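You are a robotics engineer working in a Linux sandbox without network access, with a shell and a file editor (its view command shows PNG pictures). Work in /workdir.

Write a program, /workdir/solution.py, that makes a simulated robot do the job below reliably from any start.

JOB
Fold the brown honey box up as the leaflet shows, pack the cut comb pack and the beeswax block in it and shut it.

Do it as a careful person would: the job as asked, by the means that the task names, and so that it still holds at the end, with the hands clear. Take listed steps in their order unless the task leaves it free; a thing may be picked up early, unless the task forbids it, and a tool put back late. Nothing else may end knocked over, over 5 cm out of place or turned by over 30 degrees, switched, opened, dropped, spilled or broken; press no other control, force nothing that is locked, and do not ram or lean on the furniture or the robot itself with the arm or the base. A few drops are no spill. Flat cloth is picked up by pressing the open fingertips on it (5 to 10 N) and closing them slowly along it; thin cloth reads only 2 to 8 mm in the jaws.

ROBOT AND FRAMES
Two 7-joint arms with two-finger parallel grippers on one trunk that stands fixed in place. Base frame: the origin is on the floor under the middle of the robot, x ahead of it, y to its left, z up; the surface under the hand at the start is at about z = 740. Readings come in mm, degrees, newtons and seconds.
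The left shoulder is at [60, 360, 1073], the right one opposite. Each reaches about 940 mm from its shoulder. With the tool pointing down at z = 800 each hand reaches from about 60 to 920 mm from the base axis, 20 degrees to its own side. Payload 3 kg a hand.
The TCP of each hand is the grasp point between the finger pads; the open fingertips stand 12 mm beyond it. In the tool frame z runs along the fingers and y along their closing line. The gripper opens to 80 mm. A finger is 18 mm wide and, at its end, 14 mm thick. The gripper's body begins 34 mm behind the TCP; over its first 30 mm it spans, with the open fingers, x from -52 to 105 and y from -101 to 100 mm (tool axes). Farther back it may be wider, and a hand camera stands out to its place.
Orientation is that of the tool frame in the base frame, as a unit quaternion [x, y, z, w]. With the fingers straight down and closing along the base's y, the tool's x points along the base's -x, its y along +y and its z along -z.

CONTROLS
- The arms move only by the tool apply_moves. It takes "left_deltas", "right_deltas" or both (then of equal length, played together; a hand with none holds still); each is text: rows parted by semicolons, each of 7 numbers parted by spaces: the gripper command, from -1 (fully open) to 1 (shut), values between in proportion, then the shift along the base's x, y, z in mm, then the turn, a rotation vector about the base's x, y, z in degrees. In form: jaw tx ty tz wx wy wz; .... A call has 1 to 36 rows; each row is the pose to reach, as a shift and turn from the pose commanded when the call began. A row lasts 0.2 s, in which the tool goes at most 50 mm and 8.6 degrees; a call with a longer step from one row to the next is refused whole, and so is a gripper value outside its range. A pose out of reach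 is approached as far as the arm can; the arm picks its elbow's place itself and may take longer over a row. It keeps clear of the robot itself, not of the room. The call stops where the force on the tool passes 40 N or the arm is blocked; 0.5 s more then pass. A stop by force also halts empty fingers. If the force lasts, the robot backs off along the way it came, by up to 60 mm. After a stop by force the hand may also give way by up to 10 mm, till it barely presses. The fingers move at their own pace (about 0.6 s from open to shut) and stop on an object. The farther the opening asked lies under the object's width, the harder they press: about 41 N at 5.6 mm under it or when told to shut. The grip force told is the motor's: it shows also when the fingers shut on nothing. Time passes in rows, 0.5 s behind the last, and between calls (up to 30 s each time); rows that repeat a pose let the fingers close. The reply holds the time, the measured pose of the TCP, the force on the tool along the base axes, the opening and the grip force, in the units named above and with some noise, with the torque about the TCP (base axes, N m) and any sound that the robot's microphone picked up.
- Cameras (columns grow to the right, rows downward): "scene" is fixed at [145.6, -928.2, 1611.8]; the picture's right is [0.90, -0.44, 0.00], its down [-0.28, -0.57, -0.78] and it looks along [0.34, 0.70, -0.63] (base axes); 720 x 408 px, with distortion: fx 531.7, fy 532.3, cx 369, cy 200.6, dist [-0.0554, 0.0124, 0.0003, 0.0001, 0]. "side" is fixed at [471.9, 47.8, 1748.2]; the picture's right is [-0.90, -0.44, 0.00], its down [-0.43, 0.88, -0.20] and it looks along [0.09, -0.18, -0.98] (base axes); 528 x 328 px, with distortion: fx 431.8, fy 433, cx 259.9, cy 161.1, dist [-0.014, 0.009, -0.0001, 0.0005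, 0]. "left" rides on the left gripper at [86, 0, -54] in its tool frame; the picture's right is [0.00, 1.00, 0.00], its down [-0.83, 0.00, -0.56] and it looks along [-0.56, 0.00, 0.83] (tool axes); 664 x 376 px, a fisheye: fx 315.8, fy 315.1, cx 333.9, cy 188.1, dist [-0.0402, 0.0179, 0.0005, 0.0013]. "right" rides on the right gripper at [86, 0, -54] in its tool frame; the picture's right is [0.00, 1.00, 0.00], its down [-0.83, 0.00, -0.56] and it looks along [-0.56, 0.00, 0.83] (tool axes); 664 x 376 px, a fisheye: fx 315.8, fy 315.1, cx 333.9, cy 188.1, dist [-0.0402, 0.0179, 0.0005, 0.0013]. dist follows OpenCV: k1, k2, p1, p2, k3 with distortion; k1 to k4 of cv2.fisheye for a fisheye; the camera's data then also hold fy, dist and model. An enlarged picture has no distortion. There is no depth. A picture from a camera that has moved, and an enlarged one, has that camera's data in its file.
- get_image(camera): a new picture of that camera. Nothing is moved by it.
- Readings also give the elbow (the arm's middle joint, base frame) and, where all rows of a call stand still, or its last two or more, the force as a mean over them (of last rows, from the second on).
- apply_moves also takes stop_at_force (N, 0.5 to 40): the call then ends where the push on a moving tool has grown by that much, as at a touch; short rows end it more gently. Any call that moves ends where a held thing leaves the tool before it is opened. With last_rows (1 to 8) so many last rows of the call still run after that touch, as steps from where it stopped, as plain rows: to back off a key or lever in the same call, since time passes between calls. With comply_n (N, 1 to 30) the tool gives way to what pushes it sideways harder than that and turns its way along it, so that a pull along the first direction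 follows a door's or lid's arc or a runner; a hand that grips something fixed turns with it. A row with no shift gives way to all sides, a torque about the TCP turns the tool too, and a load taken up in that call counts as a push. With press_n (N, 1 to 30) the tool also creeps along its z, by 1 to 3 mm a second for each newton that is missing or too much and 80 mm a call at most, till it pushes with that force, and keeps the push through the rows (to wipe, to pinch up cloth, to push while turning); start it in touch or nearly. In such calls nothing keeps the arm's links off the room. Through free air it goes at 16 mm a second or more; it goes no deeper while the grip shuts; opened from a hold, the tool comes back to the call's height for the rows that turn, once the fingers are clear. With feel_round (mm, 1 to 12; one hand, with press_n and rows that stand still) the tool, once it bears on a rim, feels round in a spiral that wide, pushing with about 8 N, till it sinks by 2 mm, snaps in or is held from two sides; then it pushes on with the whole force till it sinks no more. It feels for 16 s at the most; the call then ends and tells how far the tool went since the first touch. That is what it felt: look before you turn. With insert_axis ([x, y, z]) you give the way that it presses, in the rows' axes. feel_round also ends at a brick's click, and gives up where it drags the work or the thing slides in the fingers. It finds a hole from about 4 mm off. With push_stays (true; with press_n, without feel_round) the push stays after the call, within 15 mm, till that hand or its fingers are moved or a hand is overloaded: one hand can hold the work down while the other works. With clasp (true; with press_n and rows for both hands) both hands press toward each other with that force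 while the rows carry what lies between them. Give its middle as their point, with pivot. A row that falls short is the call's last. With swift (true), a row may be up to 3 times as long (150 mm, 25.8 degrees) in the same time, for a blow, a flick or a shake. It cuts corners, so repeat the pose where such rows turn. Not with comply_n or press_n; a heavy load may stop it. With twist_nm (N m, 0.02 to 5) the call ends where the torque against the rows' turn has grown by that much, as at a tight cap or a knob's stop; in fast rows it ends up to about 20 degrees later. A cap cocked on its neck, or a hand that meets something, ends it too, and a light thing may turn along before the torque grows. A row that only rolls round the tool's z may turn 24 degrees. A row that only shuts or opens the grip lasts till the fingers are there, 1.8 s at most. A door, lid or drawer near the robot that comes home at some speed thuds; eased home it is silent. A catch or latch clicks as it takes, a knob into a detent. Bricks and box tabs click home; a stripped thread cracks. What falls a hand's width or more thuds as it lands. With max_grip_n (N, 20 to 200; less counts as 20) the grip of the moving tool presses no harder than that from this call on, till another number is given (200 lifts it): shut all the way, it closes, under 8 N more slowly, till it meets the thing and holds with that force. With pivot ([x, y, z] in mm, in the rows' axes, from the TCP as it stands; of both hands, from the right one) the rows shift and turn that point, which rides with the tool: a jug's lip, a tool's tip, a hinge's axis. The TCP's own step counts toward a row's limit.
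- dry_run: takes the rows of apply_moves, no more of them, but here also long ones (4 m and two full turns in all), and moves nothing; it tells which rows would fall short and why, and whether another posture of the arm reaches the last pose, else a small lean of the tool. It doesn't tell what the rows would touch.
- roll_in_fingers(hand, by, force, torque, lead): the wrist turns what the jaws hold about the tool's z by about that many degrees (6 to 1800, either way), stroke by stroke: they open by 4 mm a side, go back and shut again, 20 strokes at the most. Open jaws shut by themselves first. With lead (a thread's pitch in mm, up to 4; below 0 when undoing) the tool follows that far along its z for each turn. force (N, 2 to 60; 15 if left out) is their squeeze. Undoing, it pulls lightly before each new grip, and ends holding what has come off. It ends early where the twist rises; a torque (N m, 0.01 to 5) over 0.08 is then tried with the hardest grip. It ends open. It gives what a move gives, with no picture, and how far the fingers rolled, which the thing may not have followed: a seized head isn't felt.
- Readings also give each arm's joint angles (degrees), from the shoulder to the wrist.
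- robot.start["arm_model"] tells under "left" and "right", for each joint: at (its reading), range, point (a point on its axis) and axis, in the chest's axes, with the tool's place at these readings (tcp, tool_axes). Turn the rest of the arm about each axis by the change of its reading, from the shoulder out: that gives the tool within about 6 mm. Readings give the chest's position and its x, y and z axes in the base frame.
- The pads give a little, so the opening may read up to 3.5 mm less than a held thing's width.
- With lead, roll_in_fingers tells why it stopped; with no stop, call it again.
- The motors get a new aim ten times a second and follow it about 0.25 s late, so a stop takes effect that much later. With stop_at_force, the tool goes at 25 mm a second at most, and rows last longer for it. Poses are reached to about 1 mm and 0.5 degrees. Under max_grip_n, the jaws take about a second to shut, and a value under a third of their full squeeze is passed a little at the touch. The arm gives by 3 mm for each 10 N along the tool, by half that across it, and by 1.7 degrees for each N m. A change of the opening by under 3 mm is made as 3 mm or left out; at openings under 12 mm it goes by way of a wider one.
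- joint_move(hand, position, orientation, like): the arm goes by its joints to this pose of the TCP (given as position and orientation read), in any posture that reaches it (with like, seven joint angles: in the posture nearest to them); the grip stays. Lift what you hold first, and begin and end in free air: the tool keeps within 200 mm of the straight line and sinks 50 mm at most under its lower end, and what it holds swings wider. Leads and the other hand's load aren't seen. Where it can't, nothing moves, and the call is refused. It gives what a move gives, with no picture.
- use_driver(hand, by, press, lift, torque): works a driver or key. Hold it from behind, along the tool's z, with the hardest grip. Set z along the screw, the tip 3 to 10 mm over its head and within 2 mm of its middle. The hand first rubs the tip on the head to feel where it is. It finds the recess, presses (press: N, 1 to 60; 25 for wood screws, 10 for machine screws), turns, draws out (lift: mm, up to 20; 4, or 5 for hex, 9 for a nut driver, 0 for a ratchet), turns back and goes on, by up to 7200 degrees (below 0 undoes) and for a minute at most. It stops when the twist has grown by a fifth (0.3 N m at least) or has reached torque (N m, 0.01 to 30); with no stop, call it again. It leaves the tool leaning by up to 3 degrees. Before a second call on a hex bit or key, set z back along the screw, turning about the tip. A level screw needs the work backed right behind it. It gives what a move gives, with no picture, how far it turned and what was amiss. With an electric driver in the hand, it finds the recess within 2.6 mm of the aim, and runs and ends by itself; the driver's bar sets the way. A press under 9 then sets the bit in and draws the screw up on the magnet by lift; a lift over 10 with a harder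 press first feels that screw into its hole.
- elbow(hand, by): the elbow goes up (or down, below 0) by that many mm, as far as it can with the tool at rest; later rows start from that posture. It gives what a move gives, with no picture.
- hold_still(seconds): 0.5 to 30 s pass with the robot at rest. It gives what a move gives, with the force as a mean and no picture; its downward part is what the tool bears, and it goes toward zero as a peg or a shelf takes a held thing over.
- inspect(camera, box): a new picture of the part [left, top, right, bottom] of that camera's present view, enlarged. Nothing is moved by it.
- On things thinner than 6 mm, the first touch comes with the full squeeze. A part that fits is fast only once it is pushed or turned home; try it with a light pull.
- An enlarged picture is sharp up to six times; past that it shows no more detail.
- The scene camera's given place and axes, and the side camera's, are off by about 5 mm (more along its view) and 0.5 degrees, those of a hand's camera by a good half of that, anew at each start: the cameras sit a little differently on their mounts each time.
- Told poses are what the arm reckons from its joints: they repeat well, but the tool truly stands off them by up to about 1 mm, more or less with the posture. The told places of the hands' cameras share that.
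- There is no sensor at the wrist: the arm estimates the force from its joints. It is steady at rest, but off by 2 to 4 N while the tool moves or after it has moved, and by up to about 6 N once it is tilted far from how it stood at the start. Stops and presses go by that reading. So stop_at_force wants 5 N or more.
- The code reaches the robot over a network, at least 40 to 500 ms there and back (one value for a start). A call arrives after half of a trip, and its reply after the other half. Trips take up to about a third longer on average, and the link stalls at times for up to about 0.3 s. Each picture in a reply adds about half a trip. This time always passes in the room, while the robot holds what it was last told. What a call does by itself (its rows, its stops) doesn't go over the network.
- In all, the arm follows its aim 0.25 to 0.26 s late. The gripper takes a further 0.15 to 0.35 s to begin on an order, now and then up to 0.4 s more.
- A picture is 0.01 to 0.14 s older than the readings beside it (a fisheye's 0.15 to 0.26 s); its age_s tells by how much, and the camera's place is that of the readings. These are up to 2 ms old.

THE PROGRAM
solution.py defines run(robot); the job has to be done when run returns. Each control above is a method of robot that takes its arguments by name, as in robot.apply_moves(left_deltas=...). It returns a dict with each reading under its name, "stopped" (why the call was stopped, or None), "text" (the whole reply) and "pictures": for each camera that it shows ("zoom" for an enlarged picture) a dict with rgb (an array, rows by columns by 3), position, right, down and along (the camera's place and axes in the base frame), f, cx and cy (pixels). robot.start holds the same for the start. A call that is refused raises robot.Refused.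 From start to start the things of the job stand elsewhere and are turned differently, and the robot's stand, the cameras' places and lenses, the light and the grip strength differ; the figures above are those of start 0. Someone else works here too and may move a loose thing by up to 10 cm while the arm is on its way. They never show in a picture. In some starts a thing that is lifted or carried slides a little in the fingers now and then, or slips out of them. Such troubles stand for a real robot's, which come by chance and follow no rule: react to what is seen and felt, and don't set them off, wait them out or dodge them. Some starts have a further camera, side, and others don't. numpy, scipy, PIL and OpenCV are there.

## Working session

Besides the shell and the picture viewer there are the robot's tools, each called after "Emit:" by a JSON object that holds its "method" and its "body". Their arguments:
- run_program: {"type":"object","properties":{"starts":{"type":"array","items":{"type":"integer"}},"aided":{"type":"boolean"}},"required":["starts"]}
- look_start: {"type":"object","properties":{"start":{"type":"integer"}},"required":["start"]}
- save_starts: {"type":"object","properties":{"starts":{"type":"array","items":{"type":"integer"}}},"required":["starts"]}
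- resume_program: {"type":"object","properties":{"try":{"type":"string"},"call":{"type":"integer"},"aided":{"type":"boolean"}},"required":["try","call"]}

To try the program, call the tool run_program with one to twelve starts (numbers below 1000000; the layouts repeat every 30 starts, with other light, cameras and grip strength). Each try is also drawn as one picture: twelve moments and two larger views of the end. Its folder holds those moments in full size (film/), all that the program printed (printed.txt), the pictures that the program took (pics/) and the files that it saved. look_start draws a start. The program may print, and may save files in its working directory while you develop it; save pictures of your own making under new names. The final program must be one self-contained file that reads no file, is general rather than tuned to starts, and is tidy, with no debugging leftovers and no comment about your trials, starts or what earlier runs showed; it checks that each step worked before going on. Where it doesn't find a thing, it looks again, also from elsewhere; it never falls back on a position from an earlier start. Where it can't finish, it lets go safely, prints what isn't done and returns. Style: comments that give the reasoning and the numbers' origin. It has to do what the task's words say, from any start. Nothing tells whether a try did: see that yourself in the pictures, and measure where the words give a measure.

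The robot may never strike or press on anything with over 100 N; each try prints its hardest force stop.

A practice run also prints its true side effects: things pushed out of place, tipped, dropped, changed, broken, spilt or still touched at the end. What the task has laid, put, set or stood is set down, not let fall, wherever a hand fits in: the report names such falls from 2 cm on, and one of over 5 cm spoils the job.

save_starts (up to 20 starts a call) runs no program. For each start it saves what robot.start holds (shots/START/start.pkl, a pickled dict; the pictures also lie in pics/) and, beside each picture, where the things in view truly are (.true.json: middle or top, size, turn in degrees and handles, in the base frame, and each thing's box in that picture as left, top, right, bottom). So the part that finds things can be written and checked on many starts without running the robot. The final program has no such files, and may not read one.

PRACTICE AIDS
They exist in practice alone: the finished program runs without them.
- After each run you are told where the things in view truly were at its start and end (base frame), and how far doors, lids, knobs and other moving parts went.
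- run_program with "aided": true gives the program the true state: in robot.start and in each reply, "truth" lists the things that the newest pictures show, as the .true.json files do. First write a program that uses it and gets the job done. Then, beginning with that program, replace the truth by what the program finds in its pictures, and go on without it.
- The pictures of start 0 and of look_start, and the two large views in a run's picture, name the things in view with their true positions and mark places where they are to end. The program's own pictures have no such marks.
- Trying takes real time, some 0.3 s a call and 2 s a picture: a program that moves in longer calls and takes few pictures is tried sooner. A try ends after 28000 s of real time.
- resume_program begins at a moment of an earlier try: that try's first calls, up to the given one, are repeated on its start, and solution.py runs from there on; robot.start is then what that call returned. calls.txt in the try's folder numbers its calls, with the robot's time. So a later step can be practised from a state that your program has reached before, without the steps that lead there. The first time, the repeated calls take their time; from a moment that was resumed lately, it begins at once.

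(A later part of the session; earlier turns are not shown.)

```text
truly, at the start (base frame, mm): brown honey box middle [540.0, 204.0, 741.0], turned 62.0 degrees; cut comb pack middle [707.0, 337.0, 750.0], turned -136.0 degrees; brown honey box inside top [538.0, 205.0, 743.0], turned 62.0 degrees; beeswax block middle [474.0, -95.0, 748.0], turned -139.0 degrees; brown honey box right lid wing middle [437.0, 359.0, 741.0], turned to 0.0 degrees (shut 90.0, open 0.0); brown honey box lid middle [398.0, 281.0, 741.0], turned to -0.0 degrees (shut 90.0, open 0.0); brown honey box lid flap middle [333.0, 315.0, 741.0], turned to -0.0 degrees (shut 90.0, open 0.0); brown honey box right back ear middle [513.0, 330.0, 741.0], turned to 0.0 degrees (shut 90.0, open 0.0); brown honey box back wall middle [466.0, 244.0, 741.0], turned to -0.0 degrees (shut 90.0, open 0.0); brown honey box left lid wing middle [354.0, 205.0, 741.0], turned to 0.0 degrees (shut 90.0, open 0.0); brown honey box left back ear middle [420.0, 157.0, 741.0], turned to 0.0 degrees (shut 90.0, open 0.0); brown honey box right side middle [586.0, 291.0, 741.0], turned to -0.0 degrees (shut 90.0, open 0.0); brown honey box left side middle [493.0, 118.0, 741.0], turned to 0.0 degrees (shut 90.0, open 0.0); brown honey box left front ear middle [568.0, 78.0, 741.0], turned to -0.0 degrees (shut 90.0, open 0.0); brown honey box right front ear middle [661.0, 250.0, 741.0], turned to -0.0 degrees (shut 90.0, open 0.0); brown honey box front wall middle [613.0, 165.0, 741.0], turned to -0.0 degrees (shut 90.0, open 0.0)
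truly, at the end (base frame, mm): brown honey box middle [237.0, 231.0, 67.0], turned -178.0 degrees; cut comb pack middle [471.0, -402.0, 750.0], turned -91.0 degrees; brown honey box inside top [237.0, 232.0, 65.0], turned -178.0 degrees; beeswax block middle [601.0, -402.0, 748.0], turned -90.0 degrees
truly, parts that move: brown honey box right lid wing turns from 90 (shut) to 0 (open) degrees: 0 at the start, 0 to 42.6 on the way, 31.3 at the end; brown honey box lid turns from 90 (shut) to 0 (open) degrees: -0 at the start, -0.2 to 0.6 on the way, 0 at the end; brown honey box lid flap turns from 90 (shut) to 0 (open) degrees: -0 at the start, -0 to 0.6 on the way, 0.6 at the end; brown honey box right back ear turns from 90 (shut) to 0 (open) degrees: 0 at the start, -27.3 to 137.2 on the way, 78.6 at the end; brown honey box back wall turns from 90 (shut) to 0 (open) degrees: -0 at the start, -0.8 to 0.7 on the way, -0.1 at the end; brown honey box left lid wing turns from 90 (shut) to 0 (open) degrees: 0 at the start, 0 to 0.2 on the way, 0.1 at the end; brown honey box left back ear turns from 90 (shut) to 0 (open) degrees: 0 at the start, -24.5 to 142.2 on the way, 80.9 at the end; brown honey box right side turns from 90 (shut) to 0 (open) degrees: -0 at the start, -0 to 147.9 on the way, 88.8 at the end
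lifting the right side: stopped in row 1 (right hand): the force on the tool passed its limit at 40 N (the readings are from after the stop); the commanded pose is now the measured one
lifting the right side: stopped in row 1 (right hand): the force on the tool passed its limit at 40 N (the readings are from after the stop); the commanded pose is now the measured one
lifting the right side: stopped in row 1 (right hand): the force on the tool passed its limit at 40 N (the readings are from after the stop); the commanded pose is now the measured one
lifting the right side: stopped in row 1 (right hand): the force on the tool passed its limit at 40 N (the readings are from after the stop); the commanded pose is now the measured one
lifting the right side: stopped in row 1 (right hand): the force on the tool passed its limit at 40 N (the readings are from after the stop); the commanded pose is now the measured one
lifting the right side: stopped in row 1 (right hand): the force on the tool passed its limit at 40 N (the readings are from after the stop); the commanded pose is now the measured one
lifting the right side: stopped in row 1 (right hand): the force on the tool passed its limit at 40 N (the readings are from after the stop); the commanded pose is now the measured one
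folding the right side: no success with lifting the right side
lifting the right side: stopped in row 1 (right hand): the force on the tool passed its limit at 40 N (the readings are from after the stop); the commanded pose is now the measured one
lifting the right side: stopped in row 19 (right hand): the force on the tool passed its limit at 40 N (the readings are from after the stop); the commanded pose is now the measured one
lifting the right side: stopped in row 1 (right hand): the force on the tool passed its limit at 40 N (the readings are from after the stop); the commanded pose is now the measured one
lifting the right side: stopped in row 1 (right hand): the force on the tool passed its limit at 40 N (the readings are from after the stop); the commanded pose is now the measured one
folding the right wing: the box is not to be seen
Stopped: the box is not to be seen. Not done: crease the wings and the flap, raise the back wall, pack the goods, shut the lid.

start 13: the program ran to its end; ended at 1199 s after 532 calls; force stops 3, the hardest at 44 N; side effects: none; picture: runs/053_start13/film.png
truly, at the start (base frame, mm): brown honey box middle [464.0, 21.0, 741.0], turned -169.0 degrees; cut comb pack middle [510.0, 227.0, 750.0], turned 134.0 degrees; brown honey box inside top [465.0, 19.0, 743.0], turned -169.0 degrees; beeswax block middle [393.0, -244.0, 748.0], turned -38.0 degrees; brown honey box lid flap middle [509.0, -209.0, 741.0], turned to 0.0 degrees (shut 90.0, open 0.0); brown honey box left front ear middle [544.0, 124.0, 741.0], turned to -0.0 degrees (shut 90.0, open 0.0); brown honey box lid middle [495.0, -137.0, 741.0], turned to -0.0 degrees (shut 90.0, open 0.0); brown honey box left lid wing middle [582.0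, -123.0, 741.0], turned to 0.0 degrees (shut 90.0, open 0.0); leaflet middle [778.0, -125.0, 873.0], turned -104.0 degrees; brown honey box inner wall middle [439.0, 151.0, 741.0], turned to 0.0 degrees (shut 90.0, open 0.0); brown honey box right lid wing middle [410.0, -157.0, 741.0], turned to 0.0 degrees (shut 90.0, open 0.0); brown honey box wall top middle [444.0, 127.0, 741.0], turned to -0.0 degrees (shut 90.0, open 0.0); brown honey box left side middle [561.0, 40.0, 741.0], turned to 0.0 degrees (shut 90.0, open 0.0); brown honey box front wall middle [449.0, 103.0, 741.0], turned to -0.0 degrees (shut 90.0, open 0.0); brown honey box back wall middle [480.0, -61.0, 741.0], turned to -0.0 degrees (shut 90.0, open 0.0); brown honey box left back ear middle [576.0, -41.0, 741.0], turned to 0.0 degrees (shut 90.0, open 0.0)
truly, at the end (base frame, mm): brown honey box middle [512.0, -150.0, 741.0], turned 3.0 degrees; cut comb pack middle [475.0, -148.0, 753.0], turned 92.0 degrees; brown honey box inside top [512.0, -148.0, 743.0], turned 3.0 degrees; beeswax block middle [534.0, -144.0, 751.0], turned -87.0 degrees; brown honey box wall top middle [515.0, -209.0, 785.0], turned to 79.1 degrees (shut 90.0, open 0.0); brown honey box left front ear middle [466.0, -211.0, 763.0], turned to 89.5 degrees (shut 90.0, open 0.0); brown honey box front wall middle [515.0, -212.0, 763.0], turned to 89.4 degrees (shut 90.0, open 0.0); brown honey box inner wall middle [515.0, -205.0, 765.0], turned to 99.8 degrees (shut 90.0, open 0.0); brown honey box lid flap middle [515.0, -200.0, 763.0], turned to 84.5 degrees (shut 90.0, open 0.0); brown honey box left side middle [436.0, -154.0, 763.0], turned to 89.6 degrees (shut 90.0, open 0.0); brown honey box left lid wing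 middle [441.0, -149.0, 766.0], turned to 92.3 degrees (shut 90.0, open 0.0); brown honey box lid middle [512.0, -143.0, 782.0], turned to 95.1 degrees (shut 90.0, open 0.0); brown honey box right front ear middle [565.0, -206.0, 763.0], turned to 89.5 degrees (shut 90.0, open 0.0); brown honey box left back ear middle [457.0, -94.0, 763.0], turned to 89.4 degrees (shut 90.0, open 0.0); brown honey box right lid wing middle [585.0, -141.0, 766.0], turned to 87.5 degrees (shut 90.0, open 0.0); brown honey box right side middle [589.0, -146.0, 763.0], turned to 89.6 degrees (shut 90.0, open 0.0)
truly, parts that move: brown honey box lid flap turns from 90 (shut) to 0 (open) degrees: 0 at the start, 0 to 126.3 on the way, 84.5 at the end; brown honey box left front ear turns from 90 (shut) to 0 (open) degrees: -0 at the start, -32.7 to 148.5 on the way, 89.5 at the end; brown honey box lid turns from 90 (shut) to 0 (open) degrees: -0 at the start, -0.1 to 95.1 on the way, 95.1 at the end; brown honey box left lid wing turns from 90 (shut) to 0 (open) degrees: 0 at the start, 0 to 159.1 on the way, 92.3 at the end; brown honey box inner wall turns from 90 (shut) to 0 (open) degrees: 0 at the start, -0.4 to 123.6 on the way, 99.8 at the end; brown honey box right lid wing turns from 90 (shut) to 0 (open) degrees: 0 at the start, 0 to 155.4 on the way, 87.5 at the end; brown honey box wall top turns from 90 (shut) to 0 (open) degrees: -0 at the start, -0.5 to 79.7 on the way, 79.1 at the end; brown honey box left side turns from 90 (shut) to 0 (open) degrees: 0 at the start, 0 to 149.9 on the way, 89.6 at the end
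lifting the right side: stopped in row 4 (right hand): the force on the tool passed its limit at 40 N (the readings are from after the stop); the commanded pose is now the measured one
locking the front wall: right hand out of reach, approached as far as the arm can: row 1 (row 1: the arm would meet the other arm; short by 4.0 mm and 1.0 degrees)
locking the front wall: stopped in row 2 (right hand): the force on the tool passed its limit at 44 N (the readings are from after the stop); the commanded pose is now the measured one
locking the front wall: stopped in row 2 (right hand): the force on the tool passed its limit at 40 N (the readings are from after the stop); the commanded pose is now the measured one
The box is folded, packed and shut.

start 16: the program ran to its end; ended at 993 s after 455 calls; force stops 1, the hardest at 40 N; side effects: none; picture: runs/053_start16/film.png
truly, at the start (base frame, mm): brown honey box middle [535.0, 7.0, 741.0], turned 106.0 degrees; cut comb pack middle [579.0, 220.0, 750.0], turned -32.0 degrees; brown honey box inside top [533.0, 7.0, 743.0], turned 106.0 degrees; beeswax block middle [522.0, -169.0, 748.0], turned 171.0 degrees; brown honey box left side middle [561.0, -87.0, 741.0], turned to -0.0 degrees (shut 90.0, open 0.0); brown honey box left front ear middle [644.0, -64.0, 741.0], turned to -0.0 degrees (shut 90.0, open 0.0); brown honey box left back ear middle [482.0, -109.0, 741.0], turned to 0.0 degrees (shut 90.0, open 0.0); brown honey box front wall middle [615.0, 29.0, 741.0], turned to -0.0 degrees (shut 90.0, open 0.0); brown honey box left lid wing middle [401.0, -121.0, 741.0], turned to 0.0 degrees (shut 90.0, open 0.0); brown honey box wall top middle [639.0, 36.0, 741.0],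 turned to -0.0 degrees (shut 90.0, open 0.0); brown honey box back wall middle [455.0, -15.0, 741.0], turned to -0.0 degrees (shut 90.0, open 0.0); brown honey box inner wall middle [663.0, 43.0, 741.0], turned to 0.0 degrees (shut 90.0, open 0.0); brown honey box right side middle [509.0, 102.0, 741.0], turned to 0.0 degrees (shut 90.0, open 0.0); brown honey box right front ear middle [591.0, 124.0, 741.0], turned to -0.0 degrees (shut 90.0, open 0.0); brown honey box lid middle [380.0, -36.0, 741.0], turned to -0.0 degrees (shut 90.0, open 0.0); brown honey box right back ear middle [429.0, 79.0, 741.0], turned to 0.0 degrees (shut 90.0, open 0.0)
truly, at the end (base frame, mm): brown honey box middle [527.0, -63.0, 741.0], turned -2.0 degrees; cut comb pack middle [490.0, -59.0, 753.0], turned -91.0 degrees; brown honey box inside top [527.0, -61.0, 743.0], turned -2.0 degrees; beeswax block middle [550.0, -58.0, 751.0], turned -92.0 degrees; brown honey box wall top middle [525.0, -121.0, 785.0], turned to 78.0 degrees (shut 90.0, open 0.0); brown honey box left front ear middle [475.0, -120.0, 763.0], turned to 89.6 degrees (shut 90.0, open 0.0); brown honey box front wall middle [525.0, -124.0, 763.0], turned to 89.5 degrees (shut 90.0, open 0.0); brown honey box inner wall middle [525.0, -117.0, 765.0], turned to 100.8 degrees (shut 90.0, open 0.0); brown honey box lid flap middle [525.0, -113.0, 768.0], turned to 86.7 degrees (shut 90.0, open 0.0); brown honey box right front ear middle [574.0, -122.0, 763.0], turned to 89.6 degrees (shut 90.0, open 0.0); brown honey box left side middle [450.0, -60.0, 763.0], turned to 89.5 degrees (shut 90.0, open 0.0); brown honey box left lid wing middle [456.0, -56.0, 769.0], turned to 94.6 degrees (shut 90.0, open 0.0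); brown honey box lid middle [527.0, -55.0, 785.0], turned to 92.7 degrees (shut 90.0, open 0.0); brown honey box right lid wing middle [599.0, -60.0, 769.0], turned to 90.2 degrees (shut 90.0, open 0.0); brown honey box right side middle [603.0, -65.0, 763.0], turned to 89.5 degrees (shut 90.0, open 0.0); brown honey box left back ear middle [476.0, -3.0, 763.0], turned to 89.3 degrees (shut 90.0, open 0.0)
truly, parts that move: brown honey box left side turns from 90 (shut) to 0 (open) degrees: -0 at the start, -0 to 148.6 on the way, 89.5 at the end; brown honey box left front ear turns from 90 (shut) to 0 (open) degrees: -0 at the start, -27.9 to 151.9 on the way, 89.6 at the end; brown honey box left back ear turns from 90 (shut) to 0 (open) degrees: 0 at the start, -28.5 to 142.6 on the way, 89.3 at the end; brown honey box front wall turns from 90 (shut) to 0 (open) degrees: -0 at the start, -0 to 99.2 on the way, 89.5 at the end; brown honey box left lid wing turns from 90 (shut) to 0 (open) degrees: 0 at the start, 0 to 163.1 on the way, 94.6 at the end; brown honey box wall top turns from 90 (shut) to 0 (open) degrees: -0 at the start, -0.5 to 79.7 on the way, 78 at the end; brown honey box back wall turns from 90 (shut) to 0 (open) degrees: -0 at the start, -0.2 to 90.6 on the way, 87 at the end; brown honey box inner wall turns from 90 (shut) to 0 (open) degrees: 0 at the start, -0.2 to 121.4 on the way, 100.8 at the end
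lifting the right side: stopped in row 22 (right hand): the force on the tool passed its limit at 40 N (the readings are from after the stop); the commanded pose is now the measured one
The box is folded, packed and shut.

start 24: the program ran to its end; ended at 1022 s after 468 calls; force stops 1, the hardest at 40 N; side effects: none; picture: runs/053_start24/film.png
truly, at the start (base frame, mm): brown honey box middle [473.0, 143.0, 741.0], turned 107.0 degrees; cut comb pack middle [476.0, 308.0, 750.0], turned 28.0 degrees; brown honey box inside top [471.0, 143.0, 743.0], turned 107.0 degrees; beeswax block middle [470.0, -103.0, 748.0], turned 88.0 degrees; brown honey box right side middle [444.0, 237.0, 741.0], turned to 0.0 degrees (shut 90.0, open 0.0); brown honey box right front ear middle [526.0, 262.0, 741.0], turned to -0.0 degrees (shut 90.0, open 0.0); brown honey box right back ear middle [365.0, 212.0, 741.0], turned to 0.0 degrees (shut 90.0, open 0.0); brown honey box left back ear middle [423.0, 25.0, 741.0], turned to 0.0 degrees (shut 90.0, open 0.0); brown honey box left side middle [502.0, 49.0, 741.0], turned to -0.0 degrees (shut 90.0, open 0.0); brown honey box front wall middle [552.0, 168.0, 741.0], turned to -0.0 degrees (shut 90.0, open 0.0); brown honey box wall top middle [576.0, 175.0, 741.0], turned to -0.0 degrees (shut 90.0, open 0.0); brown honey box left lid wing middle [342.0, 11.0, 741.0], turned to 0.0 degrees (shut 90.0, open 0.0); brown honey box right lid wing middle [290.0, 179.0, 741.0], turned to 0.0 degrees (shut 90.0, open 0.0); brown honey box left front ear middle [583.0, 75.0, 741.0], turned to -0.0 degrees (shut 90.0, open 0.0); brown honey box back wall middle [393.0, 119.0, 741.0], turned to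 -0.0 degrees (shut 90.0, open 0.0); brown honey box inner wall middle [600.0, 182.0, 741.0], turned to 0.0 degrees (shut 90.0, open 0.0)
truly, at the end (base frame, mm): brown honey box middle [503.0, -56.0, 741.0], turned 2.0 degrees; cut comb pack middle [466.0, -55.0, 753.0], turned 91.0 degrees; brown honey box inside top [503.0, -54.0, 743.0], turned 2.0 degrees; beeswax block middle [524.0, -51.0, 751.0], turned 92.0 degrees; brown honey box wall top middle [504.0, -114.0, 785.0], turned to 79.2 degrees (shut 90.0, open 0.0); brown honey box left front ear middle [455.0, -116.0, 763.0], turned to 89.5 degrees (shut 90.0, open 0.0); brown honey box front wall middle [505.0, -118.0, 763.0], turned to 89.4 degrees (shut 90.0, open 0.0); brown honey box inner wall middle [504.0, -111.0, 765.0], turned to 99.6 degrees (shut 90.0, open 0.0); brown honey box lid flap middle [504.0, -106.0, 767.0], turned to 86.5 degrees (shut 90.0, open 0.0); brown honey box right front ear middle [554.0, -113.0, 763.0], turned to 89.5 degrees (shut 90.0, open 0.0); brown honey box left side middle [426.0, -58.0, 763.0], turned to 89.5 degrees (shut 90.0, open 0.0); brown honey box left lid wing middle [432.0, -53.0, 769.0], turned to 94.6 degrees (shut 90.0, open 0.0); brown honey box lid middle [503.0, -49.0, 784.0], turned to 92.9 degrees (shut 90.0, open 0.0); brown honey box right lid wing middle [575.0, -49.0, 769.0], turned to 89.8 degrees (shut 90.0, open 0.0); brown honey box right side middle [580.0, -54.0, 763.0], turned to 89.5 degrees (shut 90.0, open 0.0); brown honey box left back ear middle [449.0, 1.0, 763.0], turned to 89.3 degrees (shut 90.0, open 0.0)
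truly, parts that move: brown honey box right side turns from 90 (shut) to 0 (open) degrees: 0 at the start, 0 to 147.3 on the way, 89.5 at the end; brown honey box right front ear turns from 90 (shut) to 0 (open) degrees: -0 at the start, -25 to 151.3 on the way, 89.5 at the end; brown honey box right back ear turns from 90 (shut) to 0 (open) degrees: 0 at the start, -25.4 to 141.6 on the way, 89.3 at the end; brown honey box left back ear turns from 90 (shut) to 0 (open) degrees: 0 at the start, -29.4 to 143.7 on the way, 89.3 at the end; brown honey box left side turns from 90 (shut) to 0 (open) degrees: -0 at the start, -0 to 148.9 on the way, 89.5 at the end; brown honey box front wall turns from 90 (shut) to 0 (open) degrees: -0 at the start, -0 to 99.5 on the way, 89.4 at the end; brown honey box wall top turns from 90 (shut) to 0 (open) degrees: -0 at the start, -0.5 to 79.7 on the way, 79.2 at the end; brown honey box left lid wing turns from 90 (shut) to 0 (open) degrees: 0 at the start, 0 to 162.5 on the way, 94.6 at the end
locking the front wall: right hand out of reach, approached as far as the arm can: row 1 (row 1: the arm would meet the other arm; short by 4.0 mm and 1.0 degrees)
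locking the front wall: stopped in row 2 (right hand): the force on the tool passed its limit at 40 N (the readings are from after the stop); the commanded pose is now the measured one
The box is folded, packed and shut.

start 1: the program ran to its end; ended at 628 s after 272 calls; force stops 4, the hardest at 40 N; side effects: none; picture: runs/053_start1/film.png
truly, at the start (base frame, mm): brown honey box middle [507.0, 98.0, 741.0], turned -113.0 degrees; cut comb pack middle [499.0, 313.0, 750.0], turned -132.0 degrees; brown honey box inside top [508.0, 98.0, 743.0], turned -113.0 degrees; beeswax block middle [479.0, -99.0, 748.0], turned -107.0 degrees; brown honey box left front ear middle [468.0, 222.0, 741.0], turned to -0.0 degrees (shut 90.0, open 0.0); brown honey box left side middle [546.0, 188.0, 741.0], turned to 0.0 degrees (shut 90.0, open 0.0); brown honey box right lid wing middle [622.0, -47.0, 741.0], turned to 0.0 degrees (shut 90.0, open 0.0); brown honey box inner wall middle [385.0, 151.0, 741.0], turned to 0.0 degrees (shut 90.0, open 0.0); brown honey box wall top middle [408.0, 141.0, 741.0], turned to -0.0 degrees (shut 90.0, open 0.0); brown honey box front wall middle [430.0, 132.0, 741.0], turned to -0.0 degrees (shut 90.0, open 0.0); brown honey box right back ear middle [544.0, -24.0, 741.0], turned to 0.0 degrees (shut 90.0, open 0.0); brown honey box lid flap middle [722.0, 5.0, 741.0], turned to 0.0 degrees (shut 90.0, open 0.0); brown honey box lid middle [655.0, 34.0, 741.0], turned to -0.0 degrees (shut 90.0, open 0.0); brown honey box left back ear middle [622.0, 155.0, 741.0], turned to 0.0 degrees (shut 90.0, open 0.0); brown honey box back wall middle [583.0, 65.0, 741.0], turned to -0.0 degrees (shut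 90.0, open 0.0); lid middle [920.0, -260.0, 832.0], turned -78.0 degrees
truly, at the end (base frame, mm): brown honey box middle [327.0, -23.0, 742.0], turned -9.0 degrees; cut comb pack middle [406.0, -403.0, 750.0], turned -90.0 degrees; brown honey box inside top [327.0, -22.0, 743.0], turned -9.0 degrees; beeswax block middle [536.0, -399.0, 748.0], turned -90.0 degrees; brown honey box lid flap middle [365.0, 208.0, 742.0], turned to 0.8 degrees (shut 90.0, open 0.0); brown honey box right front ear middle [391.0, -121.0, 763.0], turned to -4.0 degrees (shut 90.0, open 0.0); brown honey box inner wall middle [305.0, -151.0, 754.0], turned to 21.6 degrees (shut 90.0, open 0.0); brown honey box lid middle [353.0, 136.0, 742.0], turned to 0.6 degrees (shut 90.0, open 0.0); brown honey box right lid wing middle [440.0, 124.0, 742.0], turned to -0.0 degrees (shut 90.0, open 0.0); brown honey box wall top middle [309.0, -130.0, 742.0], turned to 11.3 degrees (shut 90.0, open 0.0); brown honey box left lid wing middle [267.0, 153.0, 742.0], turned to 1.2 degrees (shut 90.0, open 0.0); brown honey box front wall middle [313.0, -105.0, 742.0], turned to 0.0 degrees (shut 90.0, open 0.0); brown honey box right side middle [404.0, -36.0, 763.0], turned to 86.0 degrees (shut 90.0, open 0.0); brown honey box back wall middle [340.0, 59.0, 742.0], turned to -0.7 degrees (shut 90.0, open 0.0); brown honey box right back ear middle [390.0, 29.0, 765.0], turned to 80.3 degrees (shut 90.0, open 0.0); brown honey box left front ear middle [228.0, -93.0, 762.0], turned to -10.9 degrees (shut 90.0, open 0.0)
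truly, parts that move: brown honey box left front ear turns from 90 (shut) to 0 (open) degrees: -0 at the start, -27.8 to 0.3 on the way, -10.9 at the end; brown honey box left side turns from 90 (shut) to 0 (open) degrees: 0 at the start, 0 to 148.4 on the way, 79.5 at the end; brown honey box right lid wing turns from 90 (shut) to 0 (open) degrees: 0 at the start, -0.1 to 0.3 on the way, -0 at the end; brown honey box inner wall turns from 90 (shut) to 0 (open) degrees: 0 at the start, -0.2 to 44.1 on the way, 21.6 at the end; brown honey box wall top turns from 90 (shut) to 0 (open) degrees: -0 at the start, -0.5 to 28.7 on the way, 11.3 at the end; brown honey box front wall turns from 90 (shut) to 0 (open) degrees: -0 at the start, -0.5 to 0.2 on the way, 0 at the end; brown honey box right back ear turns from 90 (shut) to 0 (open) degrees: 0 at the start, -26.5 to 140.2 on the way, 80.3 at the end; brown honey box lid flap turns from 90 (shut) to 0 (open) degrees: 0 at the start, -0.7 to 0.8 on the way, 0.8 at the end
folding the front ears: stopped in row 29 (left hand): the force on the tool passed its limit at 40 N (the readings are from after the stop); the commanded pose is now the measured one
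folding the front ears: stopped in row 10 (left hand): the force on the tool passed its limit at 40 N (the readings are from after the stop); the commanded pose is now the measured one
folding the front ears: stopped in row 22 (left hand): the force on the tool passed its limit at 40 N (the readings are from after the stop); the commanded pose is now the measured one
folding the front ears: stopped in row 22 (left hand): the force on the tool passed its limit at 40 N (the readings are from after the stop); the commanded pose is now the measured one
Stopped: no success with folding the front ears. Not done: fold the ears in, roll and lock the front wall, crease the wings and the flap, raise the back wall, pack the goods, shut the lid.

start 2: the program ran to its end; ended at 1098 s after 446 calls; force stops 1, the hardest at 40 N; side effects: none; picture: runs/053_start2/film.png
truly, at the start (base frame, mm): brown honey box middle [577.0, -33.0, 741.0], turned -58.0 degrees; cut comb pack middle [516.0, 313.0, 750.0], turned -32.0 degrees; brown honey box inside top [579.0, -32.0, 743.0], turned -58.0 degrees; beeswax block middle [757.0, -168.0, 748.0], turned -11.0 degrees; brown honey box right front ear middle [556.0, -161.0, 741.0], turned to -0.0 degrees (shut 90.0, open 0.0); brown honey box left back ear middle [596.0, 94.0, 741.0], turned to 0.0 degrees (shut 90.0, open 0.0); brown honey box left lid wing middle [670.0, 128.0, 741.0], turned to 0.0 degrees (shut 90.0, open 0.0); brown honey box right side middle [629.0, -116.0, 741.0], turned to 0.0 degrees (shut 90.0, open 0.0); brown honey box left side middle [526.0, 51.0, 741.0], turned to 0.0 degrees (shut 90.0, open 0.0); brown honey box inner wall middle [465.0, -103.0, 741.0], turned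 to 0.0 degrees (shut 90.0, open 0.0); brown honey box wall top middle [485.0, -90.0, 741.0], turned to -0.0 degrees (shut 90.0, open 0.0); brown honey box front wall middle [507.0, -77.0, 741.0], turned to -0.0 degrees (shut 90.0, open 0.0); brown honey box right back ear middle [699.0, -72.0, 741.0], turned to 0.0 degrees (shut 90.0, open 0.0); brown honey box left front ear middle [453.0, 6.0, 741.0], turned to -0.0 degrees (shut 90.0, open 0.0); brown honey box lid middle [714.0, 52.0, 741.0], turned to -0.0 degrees (shut 90.0, open 0.0); brown honey box back wall middle [648.0, 11.0, 741.0], turned to -0.0 degrees (shut 90.0, open 0.0)
truly, at the end (base frame, mm): brown honey box middle [521.0, -58.0, 741.0], turned -2.0 degrees; cut comb pack middle [484.0, -53.0, 753.0], turned -92.0 degrees; brown honey box inside top [521.0, -56.0, 743.0], turned -2.0 degrees; beeswax block middle [542.0, -54.0, 751.0], turned 88.0 degrees; brown honey box wall top middle [519.0, -116.0, 785.0], turned to 77.8 degrees (shut 90.0, open 0.0); brown honey box left front ear middle [470.0, -114.0, 763.0], turned to 89.6 degrees (shut 90.0, open 0.0); brown honey box front wall middle [519.0, -120.0, 763.0], turned to 89.5 degrees (shut 90.0, open 0.0); brown honey box inner wall middle [519.0, -113.0, 765.0], turned to 101.1 degrees (shut 90.0, open 0.0); brown honey box lid flap middle [519.0, -108.0, 768.0], turned to 86.7 degrees (shut 90.0, open 0.0); brown honey box right front ear middle [569.0, -118.0, 763.0], turned to 89.6 degrees (shut 90.0, open 0.0); brown honey box left side middle [445.0, -55.0, 763.0], turned to 89.5 degrees (shut 90.0, open 0.0); brown honey box left lid wing middle [451.0, -51.0, 769.0], turned to 94.8 degrees (shut 90.0, open 0.0); brown honey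 box lid middle [522.0, -51.0, 785.0], turned to 92.7 degrees (shut 90.0, open 0.0); brown honey box right lid wing middle [593.0, -56.0, 769.0], turned to 90.6 degrees (shut 90.0, open 0.0); brown honey box right side middle [598.0, -61.0, 763.0], turned to 89.5 degrees (shut 90.0, open 0.0); brown honey box left back ear middle [471.0, 2.0, 763.0], turned to 89.3 degrees (shut 90.0, open 0.0)
truly, parts that move: brown honey box right front ear turns from 90 (shut) to 0 (open) degrees: -0 at the start, -24.4 to 151.5 on the way, 89.6 at the end; brown honey box left back ear turns from 90 (shut) to 0 (open) degrees: 0 at the start, -26.7 to 143.4 on the way, 89.3 at the end; brown honey box left lid wing turns from 90 (shut) to 0 (open) degrees: 0 at the start, 0 to 162.6 on the way, 94.8 at the end; brown honey box right side turns from 90 (shut) to 0 (open) degrees: 0 at the start, 0 to 147.1 on the way, 89.5 at the end; brown honey box left side turns from 90 (shut) to 0 (open) degrees: 0 at the start, 0 to 147.7 on the way, 89.5 at the end; brown honey box inner wall turns from 90 (shut) to 0 (open) degrees: 0 at the start, -0.2 to 121.7 on the way, 101.1 at the end; brown honey box wall top turns from 90 (shut) to 0 (open) degrees: -0 at the start, -0.4 to 79.7 on the way, 77.8 at the end; brown honey box front wall turns from 90 (shut) to 0 (open) degrees: -0 at the start, -0 to 99.3 on the way, 89.5 at the end
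lifting the right side: stopped in row 4 (right hand): the force on the tool passed its limit at 40 N (the readings are from after the stop); the commanded pose is now the measured one
locking the front wall: right hand out of reach, approached as far as the arm can: row 1 (row 1: the arm can't take that pose from this posture; short by 0.0 mm and 3.0 degrees)
The box is folded, packed and shut.

start 3: the program ran to its end; ended at 1059 s after 488 calls; force stops 2, the hardest at 44 N; side effects: none; picture: runs/053_start3/film.png
truly, at the start (base frame, mm): brown honey box middle [538.0, 86.0, 741.0], turned -99.0 degrees; cut comb pack middle [524.0, 250.0, 750.0], turned -168.0 degrees; brown honey box inside top [539.0, 86.0, 743.0], turned -99.0 degrees; beeswax block middle [471.0, -151.0, 748.0], turned -34.0 degrees; brown honey box left front ear middle [469.0, 197.0, 741.0], turned to -0.0 degrees (shut 90.0, open 0.0); brown honey box left side middle [553.0, 183.0, 741.0], turned to 0.0 degrees (shut 90.0, open 0.0); brown honey box wall top middle [431.0, 104.0, 741.0], turned to -0.0 degrees (shut 90.0, open 0.0); brown honey box inner wall middle [407.0, 108.0, 741.0], turned to 0.0 degrees (shut 90.0, open 0.0); brown honey box front wall middle [455.0, 100.0, 741.0], turned to -0.0 degrees (shut 90.0, open 0.0); brown honey box left back ear middle [635.0, 170.0, 741.0], turned to 0.0 degrees (shut 90.0, open 0.0); brown honey box right back ear middle [603.0, -23.0, 741.0], turned to 0.0 degrees (shut 90.0, open 0.0); brown honey box right side middle [522.0, -10.0, 741.0], turned to 0.0 degrees (shut 90.0, open 0.0); brown honey box right lid wing middle [685.0, -26.0, 741.0], turned to 0.0 degrees (shut 90.0, open 0.0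); brown honey box back wall middle [620.0, 73.0, 741.0], turned to -0.0 degrees (shut 90.0, open 0.0); brown honey box right front ear middle [438.0, 3.0, 741.0], turned to -0.0 degrees (shut 90.0, open 0.0); brown honey box left lid wing middle [713.0, 147.0, 741.0], turned to 0.0 degrees (shut 90.0, open 0.0)
truly, at the end (base frame, mm): brown honey box middle [517.0, -51.0, 741.0], turned 3.0 degrees; cut comb pack middle [480.0, -53.0, 753.0], turned -86.0 degrees; brown honey box inside top [517.0, -50.0, 743.0], turned 3.0 degrees; beeswax block middle [538.0, -45.0, 751.0], turned -86.0 degrees; brown honey box wall top middle [521.0, -110.0, 785.0], turned to 77.8 degrees (shut 90.0, open 0.0); brown honey box left front ear middle [471.0, -113.0, 763.0], turned to 89.6 degrees (shut 90.0, open 0.0); brown honey box front wall middle [521.0, -113.0, 763.0], turned to 89.5 degrees (shut 90.0, open 0.0); brown honey box inner wall middle [520.0, -106.0, 765.0], turned to 101.0 degrees (shut 90.0, open 0.0); brown honey box lid flap middle [520.0, -102.0, 764.0], turned to 85.1 degrees (shut 90.0, open 0.0); brown honey box right front ear middle [570.0, -107.0, 763.0], turned to 89.6 degrees (shut 90.0, open 0.0); brown honey box left side middle [441.0, -56.0, 763.0], turned to 89.5 degrees (shut 90.0, open 0.0); brown honey box left lid wing middle [446.0, -51.0, 767.0], turned to 93.3 degrees (shut 90.0, open 0.0); brown honey box lid middle [517.0, -44.0, 783.0], turned to 94.5 degrees (shut 90.0, open 0.0); brown honey box left back ear middle [462.0, 4.0, 763.0], turned to 89.3 degrees (shut 90.0, open 0.0); brown honey box right lid wing middle [589.0, -42.0, 767.0], turned to 87.5 degrees (shut 90.0, open 0.0); brown honey box right side middle [594.0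, -47.0, 763.0], turned to 89.5 degrees (shut 90.0, open 0.0)
truly, parts that move: brown honey box left front ear turns from 90 (shut) to 0 (open) degrees: -0 at the start, -30.9 to 150.1 on the way, 89.6 at the end; brown honey box left side turns from 90 (shut) to 0 (open) degrees: 0 at the start, 0 to 149.4 on the way, 89.5 at the end; brown honey box wall top turns from 90 (shut) to 0 (open) degrees: -0 at the start, -0.5 to 79.6 on the way, 77.8 at the end; brown honey box inner wall turns from 90 (shut) to 0 (open) degrees: 0 at the start, -0.3 to 122.9 on the way, 101 at the end; brown honey box front wall turns from 90 (shut) to 0 (open) degrees: -0 at the start, -0.1 to 99 on the way, 89.5 at the end; brown honey box left back ear turns from 90 (shut) to 0 (open) degrees: 0 at the start, -31.6 to 144.9 on the way, 89.3 at the end; brown honey box right back ear turns from 90 (shut) to 0 (open) degrees: 0 at the start, -27.4 to 149.7 on the way, 89.3 at the end; brown honey box right side turns from 90 (shut) to 0 (open) degrees: 0 at the start, 0 to 148 on the way, 89.5 at the end
locking the front wall: right hand out of reach, approached as far as the arm can: row 1 (row 1: the arm would meet the other arm; short by 4.0 mm and 1.0 degrees)
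locking the front wall: stopped in row 2 (right hand): the force on the tool passed its limit at 42 N (the readings are from after the stop); the commanded pose is now the measured one
locking the front wall: stopped in row 2 (right hand): the force on the tool passed its limit at 44 N (the readings are from after the stop); the commanded pose is now the measured one
The box is folded, packed and shut.

start 4: the program ran to its end; ended at 1228 s after 530 calls; force stops 2, the hardest at 42 N; side effects: none; picture: runs/053_start4/film.png
truly, at the start (base frame, mm): brown honey box middle [445.0, -176.0, 741.0], turned -86.0 degrees; cut comb pack middle [444.0, 139.0, 750.0], turned -93.0 degrees; brown honey box inside top [447.0, -176.0, 743.0], turned -86.0 degrees; beeswax block middle [389.0, -361.0, 748.0], turned 20.0 degrees; leaflet middle [879.0, -62.0, 873.0], turned -93.0 degrees; brown honey box left lid wing middle [603.0, -77.0, 741.0], turned to 0.0 degrees (shut 90.0, open 0.0); brown honey box lid flap middle [680.0, -160.0, 741.0], turned to 0.0 degrees (shut 90.0, open 0.0); brown honey box left back ear middle [522.0, -73.0, 741.0], turned to 0.0 degrees (shut 90.0, open 0.0); brown honey box lid middle [606.0, -165.0, 741.0], turned to -0.0 degrees (shut 90.0, open 0.0); brown honey box right side middle [452.0, -274.0, 741.0], turned to 0.0 degrees (shut 90.0, open 0.0); brown honey box back wall middle [529.0, -170.0, 741.0], turned to -0.0 degrees (shut 90.0, open 0.0); brown honey box right front ear middle [367.0, -279.0, 741.0], turned to -0.0 degrees (shut 90.0, open 0.0); brown honey box left side middle [439.0, -78.0, 741.0], turned to 0.0 degrees (shut 90.0, open 0.0); brown honey box right back ear middle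 [534.0, -268.0, 741.0], turned to 0.0 degrees (shut 90.0, open 0.0); brown honey box right lid wing middle [615.0, -253.0, 741.0], turned to 0.0 degrees (shut 90.0, open 0.0); brown honey box front wall middle [362.0, -181.0, 741.0], turned to -0.0 degrees (shut 90.0, open 0.0)
truly, at the end (base frame, mm): brown honey box middle [487.0, -58.0, 741.0], turned 6.0 degrees; cut comb pack middle [448.0, -57.0, 753.0], turned -83.0 degrees; brown honey box inside top [486.0, -56.0, 743.0], turned 6.0 degrees; beeswax block middle [506.0, -50.0, 751.0], turned 97.0 degrees; brown honey box wall top middle [493.0, -116.0, 785.0], turned to 78.3 degrees (shut 90.0, open 0.0); brown honey box left front ear middle [444.0, -121.0, 763.0], turned to 89.6 degrees (shut 90.0, open 0.0); brown honey box front wall middle [494.0, -119.0, 763.0], turned to 89.5 degrees (shut 90.0, open 0.0); brown honey box inner wall middle [493.0, -112.0, 765.0], turned to 100.5 degrees (shut 90.0, open 0.0); brown honey box lid flap middle [492.0, -107.0, 762.0], turned to 83.9 degrees (shut 90.0, open 0.0); brown honey box right front ear middle [542.0, -110.0, 763.0], turned to 89.6 degrees (shut 90.0, open 0.0); brown honey box left side middle [410.0, -66.0, 763.0], turned to 89.8 degrees (shut 90.0, open 0.0); brown honey box left lid wing middle [415.0, -60.0, 766.0], turned to 92.8 degrees (shut 90.0, open 0.0); brown honey box lid middle [486.0, -51.0, 782.0], turned to 95.7 degrees (shut 90.0, open 0.0); brown honey box right side middle [563.0, -49.0, 763.0], turned to 89.8 degrees (shut 90.0, open 0.0); brown honey box right lid wing middle [558.0, -44.0, 766.0], turned to 87.5 degrees (shut 90.0, open 0.0); brown honey box left back ear middle [428.0, -5.0, 763.0], turned to 89.3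 degrees (shut 90.0, open 0.0)
truly, parts that move: brown honey box left lid wing turns from 90 (shut) to 0 (open) degrees: 0 at the start, 0 to 160.8 on the way, 92.8 at the end; brown honey box lid flap turns from 90 (shut) to 0 (open) degrees: 0 at the start, 0 to 125.4 on the way, 83.9 at the end; brown honey box left back ear turns from 90 (shut) to 0 (open) degrees: 0 at the start, -28.7 to 147 on the way, 89.3 at the end; brown honey box lid turns from 90 (shut) to 0 (open) degrees: -0 at the start, -0.2 to 95.7 on the way, 95.7 at the end; brown honey box right side turns from 90 (shut) to 0 (open) degrees: 0 at the start, 0 to 148.7 on the way, 89.8 at the end; brown honey box back wall turns from 90 (shut) to 0 (open) degrees: -0 at the start, -0.7 to 88.6 on the way, 87.3 at the end; brown honey box right front ear turns from 90 (shut) to 0 (open) degrees: -0 at the start, -28.1 to 149.8 on the way, 89.6 at the end; brown honey box left side turns from 90 (shut) to 0 (open) degrees: 0 at the start, 0 to 148.7 on the way, 89.8 at the end
locking the front wall: right hand out of reach, approached as far as the arm can: row 1 (row 1: the arm would meet the other arm; short by 4.0 mm and 1.0 degrees)
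locking the front wall: stopped in row 2 (right hand): the force on the tool passed its limit at 42 N (the readings are from after the stop); the commanded pose is now the measured one
locking the front wall: stopped in row 2 (right hand): the force on the tool passed its limit at 40 N (the readings are from after the stop); the commanded pose is now the measured one
The box is folded, packed and shut.
```

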